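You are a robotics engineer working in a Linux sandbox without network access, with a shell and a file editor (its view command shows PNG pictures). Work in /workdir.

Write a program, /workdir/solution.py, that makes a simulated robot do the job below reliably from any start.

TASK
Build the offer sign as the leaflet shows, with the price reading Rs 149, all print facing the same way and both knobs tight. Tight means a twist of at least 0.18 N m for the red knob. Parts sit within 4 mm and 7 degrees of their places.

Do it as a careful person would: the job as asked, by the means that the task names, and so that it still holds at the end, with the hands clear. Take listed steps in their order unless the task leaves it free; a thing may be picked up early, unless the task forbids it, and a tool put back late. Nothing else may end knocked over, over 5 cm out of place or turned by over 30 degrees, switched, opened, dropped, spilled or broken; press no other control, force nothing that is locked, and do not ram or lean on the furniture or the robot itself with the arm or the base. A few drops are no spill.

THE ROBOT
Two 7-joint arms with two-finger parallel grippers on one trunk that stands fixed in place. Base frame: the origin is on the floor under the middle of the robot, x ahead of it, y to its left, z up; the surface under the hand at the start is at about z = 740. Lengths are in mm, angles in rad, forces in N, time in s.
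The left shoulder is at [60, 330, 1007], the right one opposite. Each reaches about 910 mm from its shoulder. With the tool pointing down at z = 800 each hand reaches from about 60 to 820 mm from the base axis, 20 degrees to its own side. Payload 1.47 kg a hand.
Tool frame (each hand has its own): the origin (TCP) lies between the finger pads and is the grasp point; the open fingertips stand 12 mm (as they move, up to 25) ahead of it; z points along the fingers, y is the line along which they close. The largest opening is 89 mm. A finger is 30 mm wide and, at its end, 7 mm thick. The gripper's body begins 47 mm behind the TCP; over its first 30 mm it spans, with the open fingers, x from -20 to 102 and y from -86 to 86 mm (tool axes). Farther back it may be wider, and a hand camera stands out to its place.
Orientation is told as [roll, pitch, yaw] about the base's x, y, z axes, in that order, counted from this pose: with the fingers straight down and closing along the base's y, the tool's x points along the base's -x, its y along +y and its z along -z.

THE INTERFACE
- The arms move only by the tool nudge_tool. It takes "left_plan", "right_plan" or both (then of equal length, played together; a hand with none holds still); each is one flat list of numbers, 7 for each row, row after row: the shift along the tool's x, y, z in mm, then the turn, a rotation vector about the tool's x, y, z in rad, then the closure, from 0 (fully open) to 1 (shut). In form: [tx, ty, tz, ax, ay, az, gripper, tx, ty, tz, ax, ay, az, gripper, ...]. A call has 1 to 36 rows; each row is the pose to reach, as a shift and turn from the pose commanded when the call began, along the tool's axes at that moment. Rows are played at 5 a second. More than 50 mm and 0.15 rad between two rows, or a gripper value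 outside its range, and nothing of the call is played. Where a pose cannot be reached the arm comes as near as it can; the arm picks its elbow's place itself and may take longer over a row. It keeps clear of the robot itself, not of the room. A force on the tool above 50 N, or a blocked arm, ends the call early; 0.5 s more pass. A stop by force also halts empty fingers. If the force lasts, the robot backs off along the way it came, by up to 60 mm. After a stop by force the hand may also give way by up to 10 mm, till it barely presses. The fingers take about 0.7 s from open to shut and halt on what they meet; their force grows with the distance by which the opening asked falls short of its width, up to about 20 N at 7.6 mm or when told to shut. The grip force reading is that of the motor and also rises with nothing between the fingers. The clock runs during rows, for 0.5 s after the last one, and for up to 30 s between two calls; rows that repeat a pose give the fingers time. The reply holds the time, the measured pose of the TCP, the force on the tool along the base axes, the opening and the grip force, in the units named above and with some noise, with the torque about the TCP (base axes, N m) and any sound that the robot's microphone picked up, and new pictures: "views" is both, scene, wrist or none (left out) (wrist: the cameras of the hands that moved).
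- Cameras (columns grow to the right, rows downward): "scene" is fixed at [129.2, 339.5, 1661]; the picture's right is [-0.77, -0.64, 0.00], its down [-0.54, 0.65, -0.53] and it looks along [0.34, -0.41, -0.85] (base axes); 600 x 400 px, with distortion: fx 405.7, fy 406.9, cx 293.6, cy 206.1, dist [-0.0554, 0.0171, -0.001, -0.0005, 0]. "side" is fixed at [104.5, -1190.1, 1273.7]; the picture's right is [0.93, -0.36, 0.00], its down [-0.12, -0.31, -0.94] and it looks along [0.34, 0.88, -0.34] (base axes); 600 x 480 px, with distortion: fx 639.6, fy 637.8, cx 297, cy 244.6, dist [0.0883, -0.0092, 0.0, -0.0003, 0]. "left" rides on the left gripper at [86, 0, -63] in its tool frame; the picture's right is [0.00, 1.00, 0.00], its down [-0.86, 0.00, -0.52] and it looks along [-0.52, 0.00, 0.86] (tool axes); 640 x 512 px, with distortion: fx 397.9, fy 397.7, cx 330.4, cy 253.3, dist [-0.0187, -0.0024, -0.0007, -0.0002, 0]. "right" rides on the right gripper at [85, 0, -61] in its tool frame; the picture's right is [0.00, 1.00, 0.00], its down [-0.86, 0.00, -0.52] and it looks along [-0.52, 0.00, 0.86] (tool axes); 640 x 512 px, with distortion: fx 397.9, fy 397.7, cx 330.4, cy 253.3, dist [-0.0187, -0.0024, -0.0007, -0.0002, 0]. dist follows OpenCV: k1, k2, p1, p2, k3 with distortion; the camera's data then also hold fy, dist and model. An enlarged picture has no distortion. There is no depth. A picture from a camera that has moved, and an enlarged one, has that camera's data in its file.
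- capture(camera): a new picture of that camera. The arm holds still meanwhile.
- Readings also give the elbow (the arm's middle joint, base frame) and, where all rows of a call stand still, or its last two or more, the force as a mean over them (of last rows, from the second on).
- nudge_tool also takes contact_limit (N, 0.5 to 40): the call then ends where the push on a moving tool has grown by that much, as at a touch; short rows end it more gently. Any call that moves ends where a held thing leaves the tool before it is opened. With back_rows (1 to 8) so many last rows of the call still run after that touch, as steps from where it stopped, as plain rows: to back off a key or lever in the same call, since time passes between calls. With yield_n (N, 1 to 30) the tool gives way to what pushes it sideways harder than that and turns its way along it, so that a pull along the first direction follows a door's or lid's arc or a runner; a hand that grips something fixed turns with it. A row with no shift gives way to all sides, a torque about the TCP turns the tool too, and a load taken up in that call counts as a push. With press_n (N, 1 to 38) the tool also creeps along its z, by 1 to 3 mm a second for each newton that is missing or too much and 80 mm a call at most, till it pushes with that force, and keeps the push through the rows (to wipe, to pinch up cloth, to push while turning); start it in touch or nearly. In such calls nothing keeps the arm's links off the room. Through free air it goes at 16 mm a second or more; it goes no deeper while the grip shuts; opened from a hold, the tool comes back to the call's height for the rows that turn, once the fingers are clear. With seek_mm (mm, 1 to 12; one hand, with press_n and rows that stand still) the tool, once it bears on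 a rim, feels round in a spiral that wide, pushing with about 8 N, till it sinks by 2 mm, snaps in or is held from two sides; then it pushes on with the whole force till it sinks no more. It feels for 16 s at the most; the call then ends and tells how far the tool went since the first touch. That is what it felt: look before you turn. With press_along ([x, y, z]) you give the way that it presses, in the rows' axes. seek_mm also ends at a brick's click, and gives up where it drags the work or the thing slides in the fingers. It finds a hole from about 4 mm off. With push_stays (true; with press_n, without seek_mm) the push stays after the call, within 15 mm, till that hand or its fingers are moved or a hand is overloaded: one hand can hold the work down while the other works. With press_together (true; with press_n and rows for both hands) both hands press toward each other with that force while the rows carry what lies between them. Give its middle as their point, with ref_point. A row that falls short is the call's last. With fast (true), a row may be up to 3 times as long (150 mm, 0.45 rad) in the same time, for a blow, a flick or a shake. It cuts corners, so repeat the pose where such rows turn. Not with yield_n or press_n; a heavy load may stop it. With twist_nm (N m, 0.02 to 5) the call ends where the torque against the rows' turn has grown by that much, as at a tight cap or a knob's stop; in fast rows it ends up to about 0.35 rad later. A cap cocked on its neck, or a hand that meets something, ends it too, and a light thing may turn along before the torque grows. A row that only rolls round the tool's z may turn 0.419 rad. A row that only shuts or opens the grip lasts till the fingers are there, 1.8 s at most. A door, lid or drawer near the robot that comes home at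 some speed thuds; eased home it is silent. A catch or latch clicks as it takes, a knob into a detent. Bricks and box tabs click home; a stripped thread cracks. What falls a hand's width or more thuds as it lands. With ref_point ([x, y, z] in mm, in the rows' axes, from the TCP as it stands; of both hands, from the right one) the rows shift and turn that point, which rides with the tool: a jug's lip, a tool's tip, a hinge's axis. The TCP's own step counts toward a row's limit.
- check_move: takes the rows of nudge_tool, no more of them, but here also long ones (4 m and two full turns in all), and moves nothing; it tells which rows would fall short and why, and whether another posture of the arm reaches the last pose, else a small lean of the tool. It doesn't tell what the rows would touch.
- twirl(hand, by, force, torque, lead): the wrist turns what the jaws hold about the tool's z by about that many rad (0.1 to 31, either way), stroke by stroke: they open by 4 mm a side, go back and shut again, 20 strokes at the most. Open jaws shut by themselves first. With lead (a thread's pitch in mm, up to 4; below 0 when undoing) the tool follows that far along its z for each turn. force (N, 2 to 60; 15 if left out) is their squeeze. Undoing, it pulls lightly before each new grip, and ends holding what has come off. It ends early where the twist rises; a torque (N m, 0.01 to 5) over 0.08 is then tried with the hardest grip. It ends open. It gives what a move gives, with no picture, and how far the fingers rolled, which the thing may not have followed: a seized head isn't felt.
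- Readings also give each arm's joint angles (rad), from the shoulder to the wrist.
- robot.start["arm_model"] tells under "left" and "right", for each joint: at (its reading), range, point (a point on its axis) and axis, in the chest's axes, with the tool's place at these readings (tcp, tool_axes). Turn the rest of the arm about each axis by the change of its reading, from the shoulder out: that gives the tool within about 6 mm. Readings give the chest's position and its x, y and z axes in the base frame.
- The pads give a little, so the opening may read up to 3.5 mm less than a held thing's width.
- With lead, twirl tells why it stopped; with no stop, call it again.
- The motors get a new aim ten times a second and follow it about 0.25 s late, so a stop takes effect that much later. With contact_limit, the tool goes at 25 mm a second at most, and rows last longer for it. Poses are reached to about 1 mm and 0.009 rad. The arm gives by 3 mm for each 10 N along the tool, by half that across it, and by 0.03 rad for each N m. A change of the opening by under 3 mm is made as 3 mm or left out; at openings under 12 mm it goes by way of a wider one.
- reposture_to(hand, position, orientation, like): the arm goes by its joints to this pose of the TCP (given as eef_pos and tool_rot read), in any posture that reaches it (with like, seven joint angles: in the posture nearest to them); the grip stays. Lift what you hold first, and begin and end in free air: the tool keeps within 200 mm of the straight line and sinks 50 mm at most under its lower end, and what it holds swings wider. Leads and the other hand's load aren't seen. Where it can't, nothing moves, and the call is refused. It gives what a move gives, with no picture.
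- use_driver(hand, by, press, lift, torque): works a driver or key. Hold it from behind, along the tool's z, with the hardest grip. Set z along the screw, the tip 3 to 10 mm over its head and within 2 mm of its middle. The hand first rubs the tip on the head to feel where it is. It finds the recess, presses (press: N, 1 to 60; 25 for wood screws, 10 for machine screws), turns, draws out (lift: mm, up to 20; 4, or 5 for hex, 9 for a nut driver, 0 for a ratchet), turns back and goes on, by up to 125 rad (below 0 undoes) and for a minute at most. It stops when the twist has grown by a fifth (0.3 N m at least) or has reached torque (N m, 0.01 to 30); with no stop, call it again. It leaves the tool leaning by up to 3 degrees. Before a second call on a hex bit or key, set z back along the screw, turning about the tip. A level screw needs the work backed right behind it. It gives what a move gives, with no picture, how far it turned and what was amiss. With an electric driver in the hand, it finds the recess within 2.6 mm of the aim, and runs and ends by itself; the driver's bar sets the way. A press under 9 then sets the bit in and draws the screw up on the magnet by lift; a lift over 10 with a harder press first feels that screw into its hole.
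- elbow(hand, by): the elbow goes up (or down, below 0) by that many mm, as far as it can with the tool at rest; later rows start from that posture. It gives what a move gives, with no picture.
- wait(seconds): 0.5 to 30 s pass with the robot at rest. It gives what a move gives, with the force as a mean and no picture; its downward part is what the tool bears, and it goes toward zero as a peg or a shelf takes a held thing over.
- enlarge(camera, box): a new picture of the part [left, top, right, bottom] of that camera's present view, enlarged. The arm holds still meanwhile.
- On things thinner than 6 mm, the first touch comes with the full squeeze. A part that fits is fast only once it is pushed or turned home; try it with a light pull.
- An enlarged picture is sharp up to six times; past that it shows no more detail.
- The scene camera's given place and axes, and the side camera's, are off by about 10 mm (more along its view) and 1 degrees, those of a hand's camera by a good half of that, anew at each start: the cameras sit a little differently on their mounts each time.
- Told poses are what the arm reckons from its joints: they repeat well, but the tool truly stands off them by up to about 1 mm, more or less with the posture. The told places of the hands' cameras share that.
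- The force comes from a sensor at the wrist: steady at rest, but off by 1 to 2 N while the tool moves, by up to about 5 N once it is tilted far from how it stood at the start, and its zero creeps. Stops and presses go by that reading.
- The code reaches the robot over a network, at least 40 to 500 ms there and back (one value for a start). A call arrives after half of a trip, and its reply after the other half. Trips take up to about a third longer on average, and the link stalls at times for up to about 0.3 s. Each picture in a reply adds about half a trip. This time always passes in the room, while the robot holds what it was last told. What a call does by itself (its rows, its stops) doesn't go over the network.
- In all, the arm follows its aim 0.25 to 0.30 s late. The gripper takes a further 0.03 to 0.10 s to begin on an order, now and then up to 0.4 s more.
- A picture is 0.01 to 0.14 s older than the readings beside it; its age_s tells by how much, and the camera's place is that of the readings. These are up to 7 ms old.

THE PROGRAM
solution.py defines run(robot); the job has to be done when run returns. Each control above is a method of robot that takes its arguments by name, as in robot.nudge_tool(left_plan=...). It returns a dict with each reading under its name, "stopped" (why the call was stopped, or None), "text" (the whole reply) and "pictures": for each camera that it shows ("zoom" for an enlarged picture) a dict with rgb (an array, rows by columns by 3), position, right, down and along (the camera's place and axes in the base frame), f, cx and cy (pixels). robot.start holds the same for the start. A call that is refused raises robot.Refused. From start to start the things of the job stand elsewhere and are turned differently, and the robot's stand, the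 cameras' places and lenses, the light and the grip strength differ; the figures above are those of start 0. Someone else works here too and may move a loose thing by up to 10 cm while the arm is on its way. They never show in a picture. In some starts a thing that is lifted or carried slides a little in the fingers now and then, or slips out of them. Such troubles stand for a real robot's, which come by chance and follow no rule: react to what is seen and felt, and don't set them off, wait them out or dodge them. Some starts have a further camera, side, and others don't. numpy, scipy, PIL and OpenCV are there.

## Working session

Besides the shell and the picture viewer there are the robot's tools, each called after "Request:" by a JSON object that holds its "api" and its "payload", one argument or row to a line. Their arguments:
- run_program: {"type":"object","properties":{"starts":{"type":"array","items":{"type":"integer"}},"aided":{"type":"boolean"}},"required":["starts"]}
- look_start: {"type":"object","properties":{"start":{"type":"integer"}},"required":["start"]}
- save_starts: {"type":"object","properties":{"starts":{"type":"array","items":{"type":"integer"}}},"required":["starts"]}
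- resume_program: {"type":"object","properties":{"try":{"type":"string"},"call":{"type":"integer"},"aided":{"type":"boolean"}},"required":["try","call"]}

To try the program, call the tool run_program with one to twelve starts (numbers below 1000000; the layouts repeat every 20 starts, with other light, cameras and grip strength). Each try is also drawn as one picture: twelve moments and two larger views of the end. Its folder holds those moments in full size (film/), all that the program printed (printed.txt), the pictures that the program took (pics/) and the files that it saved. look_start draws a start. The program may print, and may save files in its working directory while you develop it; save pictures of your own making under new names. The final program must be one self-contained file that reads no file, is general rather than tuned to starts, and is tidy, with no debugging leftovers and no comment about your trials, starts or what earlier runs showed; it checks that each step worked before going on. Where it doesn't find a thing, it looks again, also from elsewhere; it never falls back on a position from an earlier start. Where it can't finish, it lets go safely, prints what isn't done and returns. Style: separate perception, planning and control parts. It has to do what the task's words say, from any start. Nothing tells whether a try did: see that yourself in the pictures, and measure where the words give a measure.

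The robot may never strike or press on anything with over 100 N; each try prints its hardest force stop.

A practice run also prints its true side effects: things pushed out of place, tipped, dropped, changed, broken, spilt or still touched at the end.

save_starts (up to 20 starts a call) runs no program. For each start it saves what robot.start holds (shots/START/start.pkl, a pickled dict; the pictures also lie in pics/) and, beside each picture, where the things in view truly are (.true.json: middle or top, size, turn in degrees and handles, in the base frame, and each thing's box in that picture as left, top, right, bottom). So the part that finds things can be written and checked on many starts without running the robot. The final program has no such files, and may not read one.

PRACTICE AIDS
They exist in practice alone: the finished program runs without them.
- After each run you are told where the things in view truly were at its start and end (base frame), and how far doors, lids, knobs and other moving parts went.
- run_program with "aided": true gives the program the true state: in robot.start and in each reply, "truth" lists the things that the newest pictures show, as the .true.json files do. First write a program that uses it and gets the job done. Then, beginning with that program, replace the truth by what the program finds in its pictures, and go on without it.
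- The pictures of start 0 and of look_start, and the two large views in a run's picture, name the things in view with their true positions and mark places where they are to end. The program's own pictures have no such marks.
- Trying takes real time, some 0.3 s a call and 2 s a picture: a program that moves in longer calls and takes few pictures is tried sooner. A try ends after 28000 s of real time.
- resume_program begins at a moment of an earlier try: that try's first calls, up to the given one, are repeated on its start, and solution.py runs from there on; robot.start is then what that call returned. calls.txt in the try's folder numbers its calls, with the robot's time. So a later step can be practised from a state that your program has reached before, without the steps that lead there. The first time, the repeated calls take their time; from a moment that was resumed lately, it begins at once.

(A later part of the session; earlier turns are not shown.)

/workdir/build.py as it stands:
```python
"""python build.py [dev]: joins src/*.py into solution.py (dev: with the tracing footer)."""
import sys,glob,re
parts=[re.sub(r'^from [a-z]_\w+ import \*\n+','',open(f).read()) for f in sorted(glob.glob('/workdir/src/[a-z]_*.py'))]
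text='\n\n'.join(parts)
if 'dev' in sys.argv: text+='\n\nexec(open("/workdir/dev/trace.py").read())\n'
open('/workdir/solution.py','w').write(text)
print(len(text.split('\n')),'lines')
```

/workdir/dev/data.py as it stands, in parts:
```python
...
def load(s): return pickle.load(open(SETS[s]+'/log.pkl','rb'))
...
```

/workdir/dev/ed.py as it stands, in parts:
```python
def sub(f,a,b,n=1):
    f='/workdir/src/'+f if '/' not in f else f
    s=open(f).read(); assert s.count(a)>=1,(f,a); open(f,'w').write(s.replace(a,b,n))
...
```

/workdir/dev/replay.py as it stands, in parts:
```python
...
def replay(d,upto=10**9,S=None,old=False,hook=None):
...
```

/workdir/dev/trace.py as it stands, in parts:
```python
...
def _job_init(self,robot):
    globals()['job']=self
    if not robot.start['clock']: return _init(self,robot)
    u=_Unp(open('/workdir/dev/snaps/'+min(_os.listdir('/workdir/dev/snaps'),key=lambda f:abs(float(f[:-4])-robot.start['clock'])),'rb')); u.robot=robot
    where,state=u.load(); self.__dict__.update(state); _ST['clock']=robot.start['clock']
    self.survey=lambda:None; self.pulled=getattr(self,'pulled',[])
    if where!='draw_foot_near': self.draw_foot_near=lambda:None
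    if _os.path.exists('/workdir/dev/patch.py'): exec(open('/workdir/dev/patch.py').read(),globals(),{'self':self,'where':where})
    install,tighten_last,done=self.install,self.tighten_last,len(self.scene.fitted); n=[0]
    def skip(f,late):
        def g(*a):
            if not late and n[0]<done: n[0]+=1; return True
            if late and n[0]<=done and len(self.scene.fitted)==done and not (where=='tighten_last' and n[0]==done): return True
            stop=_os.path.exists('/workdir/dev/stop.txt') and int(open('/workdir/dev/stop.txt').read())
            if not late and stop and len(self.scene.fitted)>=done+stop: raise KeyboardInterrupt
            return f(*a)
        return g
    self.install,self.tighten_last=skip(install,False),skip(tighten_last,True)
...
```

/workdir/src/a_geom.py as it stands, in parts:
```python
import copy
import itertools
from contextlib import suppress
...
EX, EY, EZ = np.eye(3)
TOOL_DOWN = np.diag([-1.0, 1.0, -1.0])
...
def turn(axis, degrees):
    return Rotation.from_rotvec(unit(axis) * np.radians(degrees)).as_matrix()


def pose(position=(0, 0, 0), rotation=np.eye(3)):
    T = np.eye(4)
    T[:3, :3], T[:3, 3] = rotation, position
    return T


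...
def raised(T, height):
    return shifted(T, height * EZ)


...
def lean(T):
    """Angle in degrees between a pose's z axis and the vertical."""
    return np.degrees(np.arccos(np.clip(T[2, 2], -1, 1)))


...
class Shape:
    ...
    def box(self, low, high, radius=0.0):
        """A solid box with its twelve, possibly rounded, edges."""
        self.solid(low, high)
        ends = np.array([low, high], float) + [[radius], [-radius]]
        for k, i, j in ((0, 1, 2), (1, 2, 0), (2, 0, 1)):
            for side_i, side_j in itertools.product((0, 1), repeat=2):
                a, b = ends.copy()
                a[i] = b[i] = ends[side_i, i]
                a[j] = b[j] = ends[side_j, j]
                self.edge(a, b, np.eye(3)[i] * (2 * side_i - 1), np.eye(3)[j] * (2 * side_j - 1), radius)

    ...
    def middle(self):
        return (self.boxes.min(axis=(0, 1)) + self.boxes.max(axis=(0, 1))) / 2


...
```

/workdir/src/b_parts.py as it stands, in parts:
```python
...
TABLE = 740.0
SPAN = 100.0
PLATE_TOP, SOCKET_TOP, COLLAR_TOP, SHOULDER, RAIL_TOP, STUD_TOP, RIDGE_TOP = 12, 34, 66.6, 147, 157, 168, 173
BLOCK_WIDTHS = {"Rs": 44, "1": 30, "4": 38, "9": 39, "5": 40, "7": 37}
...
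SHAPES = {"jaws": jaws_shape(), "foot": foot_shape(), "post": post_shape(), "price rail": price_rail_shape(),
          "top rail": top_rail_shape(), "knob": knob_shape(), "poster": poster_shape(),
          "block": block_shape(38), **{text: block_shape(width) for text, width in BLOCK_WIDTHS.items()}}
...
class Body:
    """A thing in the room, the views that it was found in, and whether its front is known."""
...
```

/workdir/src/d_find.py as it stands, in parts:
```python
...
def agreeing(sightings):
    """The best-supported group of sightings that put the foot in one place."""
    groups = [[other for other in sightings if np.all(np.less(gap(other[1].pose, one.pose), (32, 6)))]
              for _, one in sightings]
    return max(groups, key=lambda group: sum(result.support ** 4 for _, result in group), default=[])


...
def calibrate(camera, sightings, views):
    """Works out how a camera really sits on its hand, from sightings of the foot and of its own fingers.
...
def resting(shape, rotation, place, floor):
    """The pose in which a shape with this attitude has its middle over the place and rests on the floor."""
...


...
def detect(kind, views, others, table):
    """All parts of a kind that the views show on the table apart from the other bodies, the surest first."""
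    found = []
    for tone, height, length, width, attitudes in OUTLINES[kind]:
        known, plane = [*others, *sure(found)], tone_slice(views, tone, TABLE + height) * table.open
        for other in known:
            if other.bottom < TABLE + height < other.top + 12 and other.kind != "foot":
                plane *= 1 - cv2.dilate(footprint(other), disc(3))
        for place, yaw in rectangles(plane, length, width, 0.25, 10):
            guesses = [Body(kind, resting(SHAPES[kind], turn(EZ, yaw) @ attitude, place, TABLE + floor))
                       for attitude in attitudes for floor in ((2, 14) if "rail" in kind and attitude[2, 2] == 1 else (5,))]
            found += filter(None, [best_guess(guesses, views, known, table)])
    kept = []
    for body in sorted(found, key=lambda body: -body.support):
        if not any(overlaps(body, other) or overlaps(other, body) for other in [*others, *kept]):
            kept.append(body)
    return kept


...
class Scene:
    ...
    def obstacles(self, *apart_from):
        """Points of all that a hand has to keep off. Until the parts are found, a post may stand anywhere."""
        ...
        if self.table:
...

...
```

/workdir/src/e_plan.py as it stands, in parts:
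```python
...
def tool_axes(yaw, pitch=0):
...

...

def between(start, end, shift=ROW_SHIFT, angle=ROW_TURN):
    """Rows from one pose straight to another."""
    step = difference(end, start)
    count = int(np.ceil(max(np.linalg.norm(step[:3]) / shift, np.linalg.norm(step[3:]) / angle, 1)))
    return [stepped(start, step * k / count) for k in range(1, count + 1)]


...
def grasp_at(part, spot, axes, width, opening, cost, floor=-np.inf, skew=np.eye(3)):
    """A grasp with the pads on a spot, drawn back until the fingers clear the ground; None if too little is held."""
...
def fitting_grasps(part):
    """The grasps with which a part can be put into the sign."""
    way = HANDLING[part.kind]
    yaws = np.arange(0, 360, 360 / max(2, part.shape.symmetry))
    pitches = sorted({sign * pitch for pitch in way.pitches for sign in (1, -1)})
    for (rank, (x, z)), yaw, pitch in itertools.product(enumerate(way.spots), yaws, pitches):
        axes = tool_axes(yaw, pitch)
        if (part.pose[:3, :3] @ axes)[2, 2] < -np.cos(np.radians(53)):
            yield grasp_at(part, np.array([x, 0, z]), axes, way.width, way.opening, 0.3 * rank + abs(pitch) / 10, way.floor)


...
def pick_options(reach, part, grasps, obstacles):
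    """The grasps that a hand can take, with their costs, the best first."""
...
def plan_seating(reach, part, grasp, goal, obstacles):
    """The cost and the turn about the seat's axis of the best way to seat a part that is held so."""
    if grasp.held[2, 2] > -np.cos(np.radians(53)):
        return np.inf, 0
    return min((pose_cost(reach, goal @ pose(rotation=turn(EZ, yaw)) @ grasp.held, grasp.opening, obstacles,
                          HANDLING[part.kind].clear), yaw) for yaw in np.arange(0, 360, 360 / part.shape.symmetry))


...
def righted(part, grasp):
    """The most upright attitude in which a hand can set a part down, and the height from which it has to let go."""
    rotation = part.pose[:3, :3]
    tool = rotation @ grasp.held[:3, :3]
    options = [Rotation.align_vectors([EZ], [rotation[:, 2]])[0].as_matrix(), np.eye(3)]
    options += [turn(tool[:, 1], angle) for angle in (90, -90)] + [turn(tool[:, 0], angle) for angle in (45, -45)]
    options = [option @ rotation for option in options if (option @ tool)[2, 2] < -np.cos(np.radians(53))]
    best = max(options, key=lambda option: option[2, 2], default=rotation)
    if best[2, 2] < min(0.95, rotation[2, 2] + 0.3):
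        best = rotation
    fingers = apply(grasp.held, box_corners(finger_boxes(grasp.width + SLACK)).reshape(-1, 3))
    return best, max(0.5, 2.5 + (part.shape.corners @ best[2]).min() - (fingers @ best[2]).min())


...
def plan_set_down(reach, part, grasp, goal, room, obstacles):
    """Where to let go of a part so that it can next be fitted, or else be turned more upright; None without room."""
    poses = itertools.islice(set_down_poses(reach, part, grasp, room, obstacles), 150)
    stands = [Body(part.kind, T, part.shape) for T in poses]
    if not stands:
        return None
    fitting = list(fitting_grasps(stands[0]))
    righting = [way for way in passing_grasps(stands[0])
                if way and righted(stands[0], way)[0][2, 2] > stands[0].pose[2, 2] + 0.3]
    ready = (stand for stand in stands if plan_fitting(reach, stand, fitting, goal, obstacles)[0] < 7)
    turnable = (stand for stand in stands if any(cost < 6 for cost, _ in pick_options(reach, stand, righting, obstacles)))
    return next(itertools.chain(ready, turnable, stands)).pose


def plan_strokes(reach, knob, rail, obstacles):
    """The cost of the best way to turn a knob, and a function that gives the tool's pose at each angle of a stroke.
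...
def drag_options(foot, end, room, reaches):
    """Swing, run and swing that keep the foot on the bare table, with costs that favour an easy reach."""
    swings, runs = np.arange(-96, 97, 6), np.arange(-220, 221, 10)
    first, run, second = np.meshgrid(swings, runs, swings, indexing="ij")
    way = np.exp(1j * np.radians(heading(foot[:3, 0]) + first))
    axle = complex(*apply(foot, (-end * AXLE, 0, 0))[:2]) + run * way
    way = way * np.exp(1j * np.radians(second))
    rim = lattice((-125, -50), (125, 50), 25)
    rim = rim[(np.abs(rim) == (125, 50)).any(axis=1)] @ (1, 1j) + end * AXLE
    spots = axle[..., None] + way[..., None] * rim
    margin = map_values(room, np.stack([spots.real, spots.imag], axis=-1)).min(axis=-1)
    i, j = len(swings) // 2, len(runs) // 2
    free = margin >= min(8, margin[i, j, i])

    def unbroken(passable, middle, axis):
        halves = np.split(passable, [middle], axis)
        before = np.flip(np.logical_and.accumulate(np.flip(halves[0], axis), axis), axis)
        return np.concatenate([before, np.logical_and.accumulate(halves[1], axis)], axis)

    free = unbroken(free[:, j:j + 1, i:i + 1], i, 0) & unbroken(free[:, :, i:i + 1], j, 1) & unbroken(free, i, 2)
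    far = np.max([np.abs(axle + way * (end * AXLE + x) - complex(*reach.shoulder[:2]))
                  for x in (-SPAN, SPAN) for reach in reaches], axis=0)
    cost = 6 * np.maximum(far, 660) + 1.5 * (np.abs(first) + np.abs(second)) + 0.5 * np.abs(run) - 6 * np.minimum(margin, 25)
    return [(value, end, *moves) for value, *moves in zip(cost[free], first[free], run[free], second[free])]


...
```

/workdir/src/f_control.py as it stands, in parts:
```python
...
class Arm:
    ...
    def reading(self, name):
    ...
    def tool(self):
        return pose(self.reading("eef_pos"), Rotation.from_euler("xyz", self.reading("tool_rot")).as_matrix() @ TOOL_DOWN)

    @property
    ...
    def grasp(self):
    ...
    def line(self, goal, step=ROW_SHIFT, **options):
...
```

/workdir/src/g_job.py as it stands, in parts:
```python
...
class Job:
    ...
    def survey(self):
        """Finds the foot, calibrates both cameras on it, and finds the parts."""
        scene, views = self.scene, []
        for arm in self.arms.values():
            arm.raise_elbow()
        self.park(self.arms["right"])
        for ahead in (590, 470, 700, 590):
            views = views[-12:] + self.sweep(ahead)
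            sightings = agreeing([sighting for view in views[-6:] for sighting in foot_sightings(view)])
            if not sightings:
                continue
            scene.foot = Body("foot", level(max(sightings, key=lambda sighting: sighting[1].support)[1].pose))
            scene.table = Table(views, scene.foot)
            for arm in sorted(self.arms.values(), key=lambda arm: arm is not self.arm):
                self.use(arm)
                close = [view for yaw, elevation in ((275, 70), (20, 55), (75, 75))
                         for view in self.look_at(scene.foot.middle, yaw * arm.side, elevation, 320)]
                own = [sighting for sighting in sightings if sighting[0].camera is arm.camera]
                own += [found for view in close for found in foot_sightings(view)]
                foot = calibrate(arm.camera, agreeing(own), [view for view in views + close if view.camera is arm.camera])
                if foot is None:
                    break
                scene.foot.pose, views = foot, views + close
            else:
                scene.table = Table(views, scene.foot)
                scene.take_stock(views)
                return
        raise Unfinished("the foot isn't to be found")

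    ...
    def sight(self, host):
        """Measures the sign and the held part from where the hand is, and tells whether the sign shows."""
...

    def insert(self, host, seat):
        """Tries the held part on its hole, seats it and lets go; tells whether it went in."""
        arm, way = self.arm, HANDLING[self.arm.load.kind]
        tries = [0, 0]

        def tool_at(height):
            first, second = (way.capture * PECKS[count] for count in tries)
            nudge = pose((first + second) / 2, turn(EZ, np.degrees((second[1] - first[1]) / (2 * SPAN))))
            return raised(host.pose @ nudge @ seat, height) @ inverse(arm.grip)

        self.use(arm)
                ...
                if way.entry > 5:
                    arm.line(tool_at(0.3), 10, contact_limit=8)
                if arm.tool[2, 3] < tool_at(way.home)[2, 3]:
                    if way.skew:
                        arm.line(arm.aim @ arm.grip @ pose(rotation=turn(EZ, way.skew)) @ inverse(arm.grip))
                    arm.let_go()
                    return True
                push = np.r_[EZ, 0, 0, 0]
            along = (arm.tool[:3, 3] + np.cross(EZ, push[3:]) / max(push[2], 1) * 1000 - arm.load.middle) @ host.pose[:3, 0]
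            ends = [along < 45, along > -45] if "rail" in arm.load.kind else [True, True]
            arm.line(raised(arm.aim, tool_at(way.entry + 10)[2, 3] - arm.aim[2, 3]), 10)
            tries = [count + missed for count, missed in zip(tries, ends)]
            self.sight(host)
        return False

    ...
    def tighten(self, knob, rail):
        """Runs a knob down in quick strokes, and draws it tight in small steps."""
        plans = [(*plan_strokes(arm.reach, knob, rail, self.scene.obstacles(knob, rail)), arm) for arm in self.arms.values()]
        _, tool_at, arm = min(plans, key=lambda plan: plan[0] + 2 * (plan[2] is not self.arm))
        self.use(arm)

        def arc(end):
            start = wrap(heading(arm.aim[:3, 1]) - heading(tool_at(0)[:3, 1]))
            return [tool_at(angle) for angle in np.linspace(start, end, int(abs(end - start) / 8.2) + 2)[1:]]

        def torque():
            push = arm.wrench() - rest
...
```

```bash
cd /workdir; cat > /tmp/e3.py <<'E'
import sys; sys.path.insert(0,'/workdir/dev')
from ed import *
sub('src/a_geom.py','''import copy
''','''"""Builds the offer sign: posts, price rail, "Rs 149", top rail, two tight knobs and the poster, in that order.

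Perception fits the parts' edges to pictures from the hands' cameras. Planning picks grasps, viewpoints and routes.
Control carries the steps out, checks each of them, and tries again where one has failed.
Lengths are in mm and angles in degrees unless said otherwise; a pose is a 4 x 4 matrix.
"""
import copy
''')
sub('src/a_geom.py','for k, i, j in ((0, 1, 2), (1, 2, 0), (2, 0, 1)):','for i, j in ((1, 2), (2, 0), (0, 1)):')
sub('src/b_parts.py','PLATE_TOP, SOCKET_TOP, COLLAR_TOP, SHOULDER, RAIL_TOP, STUD_TOP, RIDGE_TOP = 12, 34, 66.6, 147, 157, 168, 173',
 '# Heights above the table in the finished sign.\nPLATE_TOP, SOCKET_TOP, COLLAR_TOP, SHOULDER, RAIL_TOP, STUD_TOP = 12, 34, 66.6, 147, 157, 168')
sub('src/d_find.py','''            guesses = [Body(kind, resting(SHAPES[kind], turn(EZ, yaw) @ attitude, place, TABLE + floor))
                       for attitude in attitudes for floor in ((2, 14) if "rail" in kind and attitude[2, 2] == 1 else (5,))]
''','''            guesses = [Body(kind, resting(SHAPES[kind], turn(EZ, yaw) @ attitude, place, TABLE + floor))
                       for attitude in attitudes
                       for floor in ((2, 14) if "rail" in kind and attitude[2, 2] == 1 else (5,))]
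''')
sub('src/e_plan.py','''        axes = tool_axes(yaw, pitch)
        if (part.pose[:3, :3] @ axes)[2, 2] < -np.cos(np.radians(53)):
            yield grasp_at(part, np.array([x, 0, z]), axes, way.width, way.opening, 0.3 * rank + abs(pitch) / 10, way.floor)
''','''        axes, cost = tool_axes(yaw, pitch), 0.3 * rank + abs(pitch) / 10
        if points_down(part.pose[:3, :3] @ axes):
            yield grasp_at(part, np.array([x, 0, z]), axes, way.width, way.opening, cost, way.floor)
''')
sub('src/e_plan.py','''    if grasp.held[2, 2] > -np.cos(np.radians(53)):''','''    if not points_down(grasp.held):''')
sub('src/e_plan.py','''if (option @ tool)[2, 2] < -np.cos(np.radians(53))]''','''if points_down(option @ tool)]''')
sub('src/e_plan.py','''def between(start''','''def points_down(T):
    """Whether a tool leans little enough to work on the table."""
    return lean(T) > 180 - 53


def between(start''')
sub('src/e_plan.py','''    turnable = (stand for stand in stands if any(cost < 6 for cost, _ in pick_options(reach, stand, righting, obstacles)))
''','''    turnable = (stand for stand in stands
                if any(cost < 6 for cost, _ in pick_options(reach, stand, righting, obstacles)))
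''')
sub('src/e_plan.py','''    cost = 6 * np.maximum(far, 660) + 1.5 * (np.abs(first) + np.abs(second)) + 0.5 * np.abs(run) - 6 * np.minimum(margin, 25)
''','''    effort = 1.5 * (np.abs(first) + np.abs(second)) + 0.5 * np.abs(run)
    cost = 6 * np.maximum(far, 660) + effort - 6 * np.minimum(margin, 25)
''')
sub('src/f_control.py','''        return pose(self.reading("eef_pos"), Rotation.from_euler("xyz", self.reading("tool_rot")).as_matrix() @ TOOL_DOWN)
''','''        rotation = Rotation.from_euler("xyz", self.reading("tool_rot")).as_matrix()
        return pose(self.reading("eef_pos"), rotation @ TOOL_DOWN)
''')
sub('src/g_job.py','''                foot = calibrate(arm.camera, agreeing(own), [view for view in views + close if view.camera is arm.camera])
                if foot is None:
                    break
                scene.foot.pose, views = foot, views + close
''','''                taken = [view for view in views + close if view.camera is arm.camera]
                foot = calibrate(arm.camera, agreeing(own), taken)
                if foot is None:
                    break
                scene.foot.pose, views = foot, views + close
''')
sub('src/g_job.py','''            along = (arm.tool[:3, 3] + np.cross(EZ, push[3:]) / max(push[2], 1) * 1000 - arm.load.middle) @ host.pose[:3, 0]
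            ends = [along < 45, along > -45] if "rail" in arm.load.kind else [True, True]
            arm.line(raised(arm.aim, tool_at(way.entry + 10)[2, 3] - arm.aim[2, 3]), 10)
            tries = [count + missed for count, missed in zip(tries, ends)]
            self.sight(host)
''','''            tries = [count + missed for count, missed in zip(tries, self.missed_ends(push, host))]
            arm.line(raised(arm.aim, tool_at(way.entry + 10)[2, 3] - arm.aim[2, 3]), 10)
            self.sight(host)
''')
sub('src/g_job.py','''    def insert(self, host, seat):
        """Tries the held part on its hole, seats it and lets go; tells whether it went in."""
''','''    def missed_ends(self, push, host):
        """Which ends of the held part stand on something. For a rail, the point at which the push acts tells."""
        point = self.arm.tool[:3, 3] + 1000 * np.cross(EZ, push[3:]) / max(push[2], 1)
        along = (point - self.arm.load.middle) @ host.pose[:3, 0]
        return (along < 45, along > -45) if "rail" in self.arm.load.kind else (True, True)

    def insert(self, host, seat):
        """Tries the held part on its hole, seats it and lets go; tells whether it went in.

        Each end of the part that misses is tried at the next of the pecks.
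        """
''')
sub('src/g_job.py','''        plans = [(*plan_strokes(arm.reach, knob, rail, self.scene.obstacles(knob, rail)), arm) for arm in self.arms.values()]
''','''        obstacles = self.scene.obstacles(knob, rail)
        plans = [(*plan_strokes(arm.reach, knob, rail, obstacles), arm) for arm in self.arms.values()]
''')
E
python /tmp/e3.py; grep -n "def insert" -A42 src/g_job.py
```

```text
356:    def insert(self, host, seat):
357-        """Tries the held part on its hole, seats it and lets go; tells whether it went in.
358-
359-        Each end of the part that misses is tried at the next of the pecks.
360-        """
361-        arm, way = self.arm, HANDLING[self.arm.load.kind]
362-        tries = [0, 0]
363-
364-        def tool_at(height):
365-            first, second = (way.capture * PECKS[count] for count in tries)
366-            nudge = pose((first + second) / 2, turn(EZ, np.degrees((second[1] - first[1]) / (2 * SPAN))))
367-            return raised(host.pose @ nudge @ seat, height) @ inverse(arm.grip)
368-
369-        self.use(arm)
370-        arm.travel(tool_at(way.clear), self.scene.obstacles())
371-        if not self.sight(host):
372-            self.find_sign()
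373-            arm.travel(tool_at(way.clear), self.scene.obstacles())
374-            self.sight(host)
375-        if way.clear > way.entry + 20:
376-            arm.shift_to(tool_at(way.clear))
377-            if arm.line(tool_at(way.entry + 10), contact_limit=5):
378-                return False
379-            self.sight(host)
380-        while arm.firm and max(tries) < len(PECKS):
381-            arm.shift_to(tool_at(way.entry + 6))
382-            rest = arm.wrench()
383-            blocked = arm.line(tool_at(way.entry - 4.2), 4, contact_limit=22)
384-            push, slide = arm.wrench() - rest, arm.tool[2, 3] - tool_at(way.entry)[2, 3]
385-            if slide > 2.5:
386-                arm.grip = inverse(arm.tool) @ raised(arm.load.pose, -slide)
387-            elif not blocked and push[2] < 1.8 and np.linalg.norm(push[3:]) < 0.2:
388-                if way.entry > 5:
389-                    arm.line(tool_at(0.3), 10, contact_limit=8)
390-                if arm.tool[2, 3] < tool_at(way.home)[2, 3]:
391-                    if way.skew:
392-                        arm.line(arm.aim @ arm.grip @ pose(rotation=turn(EZ, way.skew)) @ inverse(arm.grip))
393-                    arm.let_go()
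394-                    return True
395-                push = np.r_[EZ, 0, 0, 0]
396-            tries = [count + missed for count, missed in zip(tries, self.missed_ends(push, host))]
397-            arm.line(raised(arm.aim, tool_at(way.entry + 10)[2, 3] - arm.aim[2, 3]), 10)
398-            self.sight(host)
```

```bash
cd /workdir; python build.py dev; for r in 043_start149 043_start152; do OMP_NUM_THREADS=1 python - <<E 2>&1 | tail -3 &
import sys; sys.path.insert(0,'/workdir/dev')
from replay import *
S=replay('$r',700 if '152' in '$r' else 10**9); print('$r ok',[(b.kind,b.middle.round()) for b in S.job.scene.loose if 'rail' in b.kind])
E
done; wait
```

```text
2367 lines
diverged at 332 wait nudge_tool
043_start152 ok []
445s take_anyhow !! the post can't be grasped
diverged at 695 elbow reposture_to
043_start149 ok []
```

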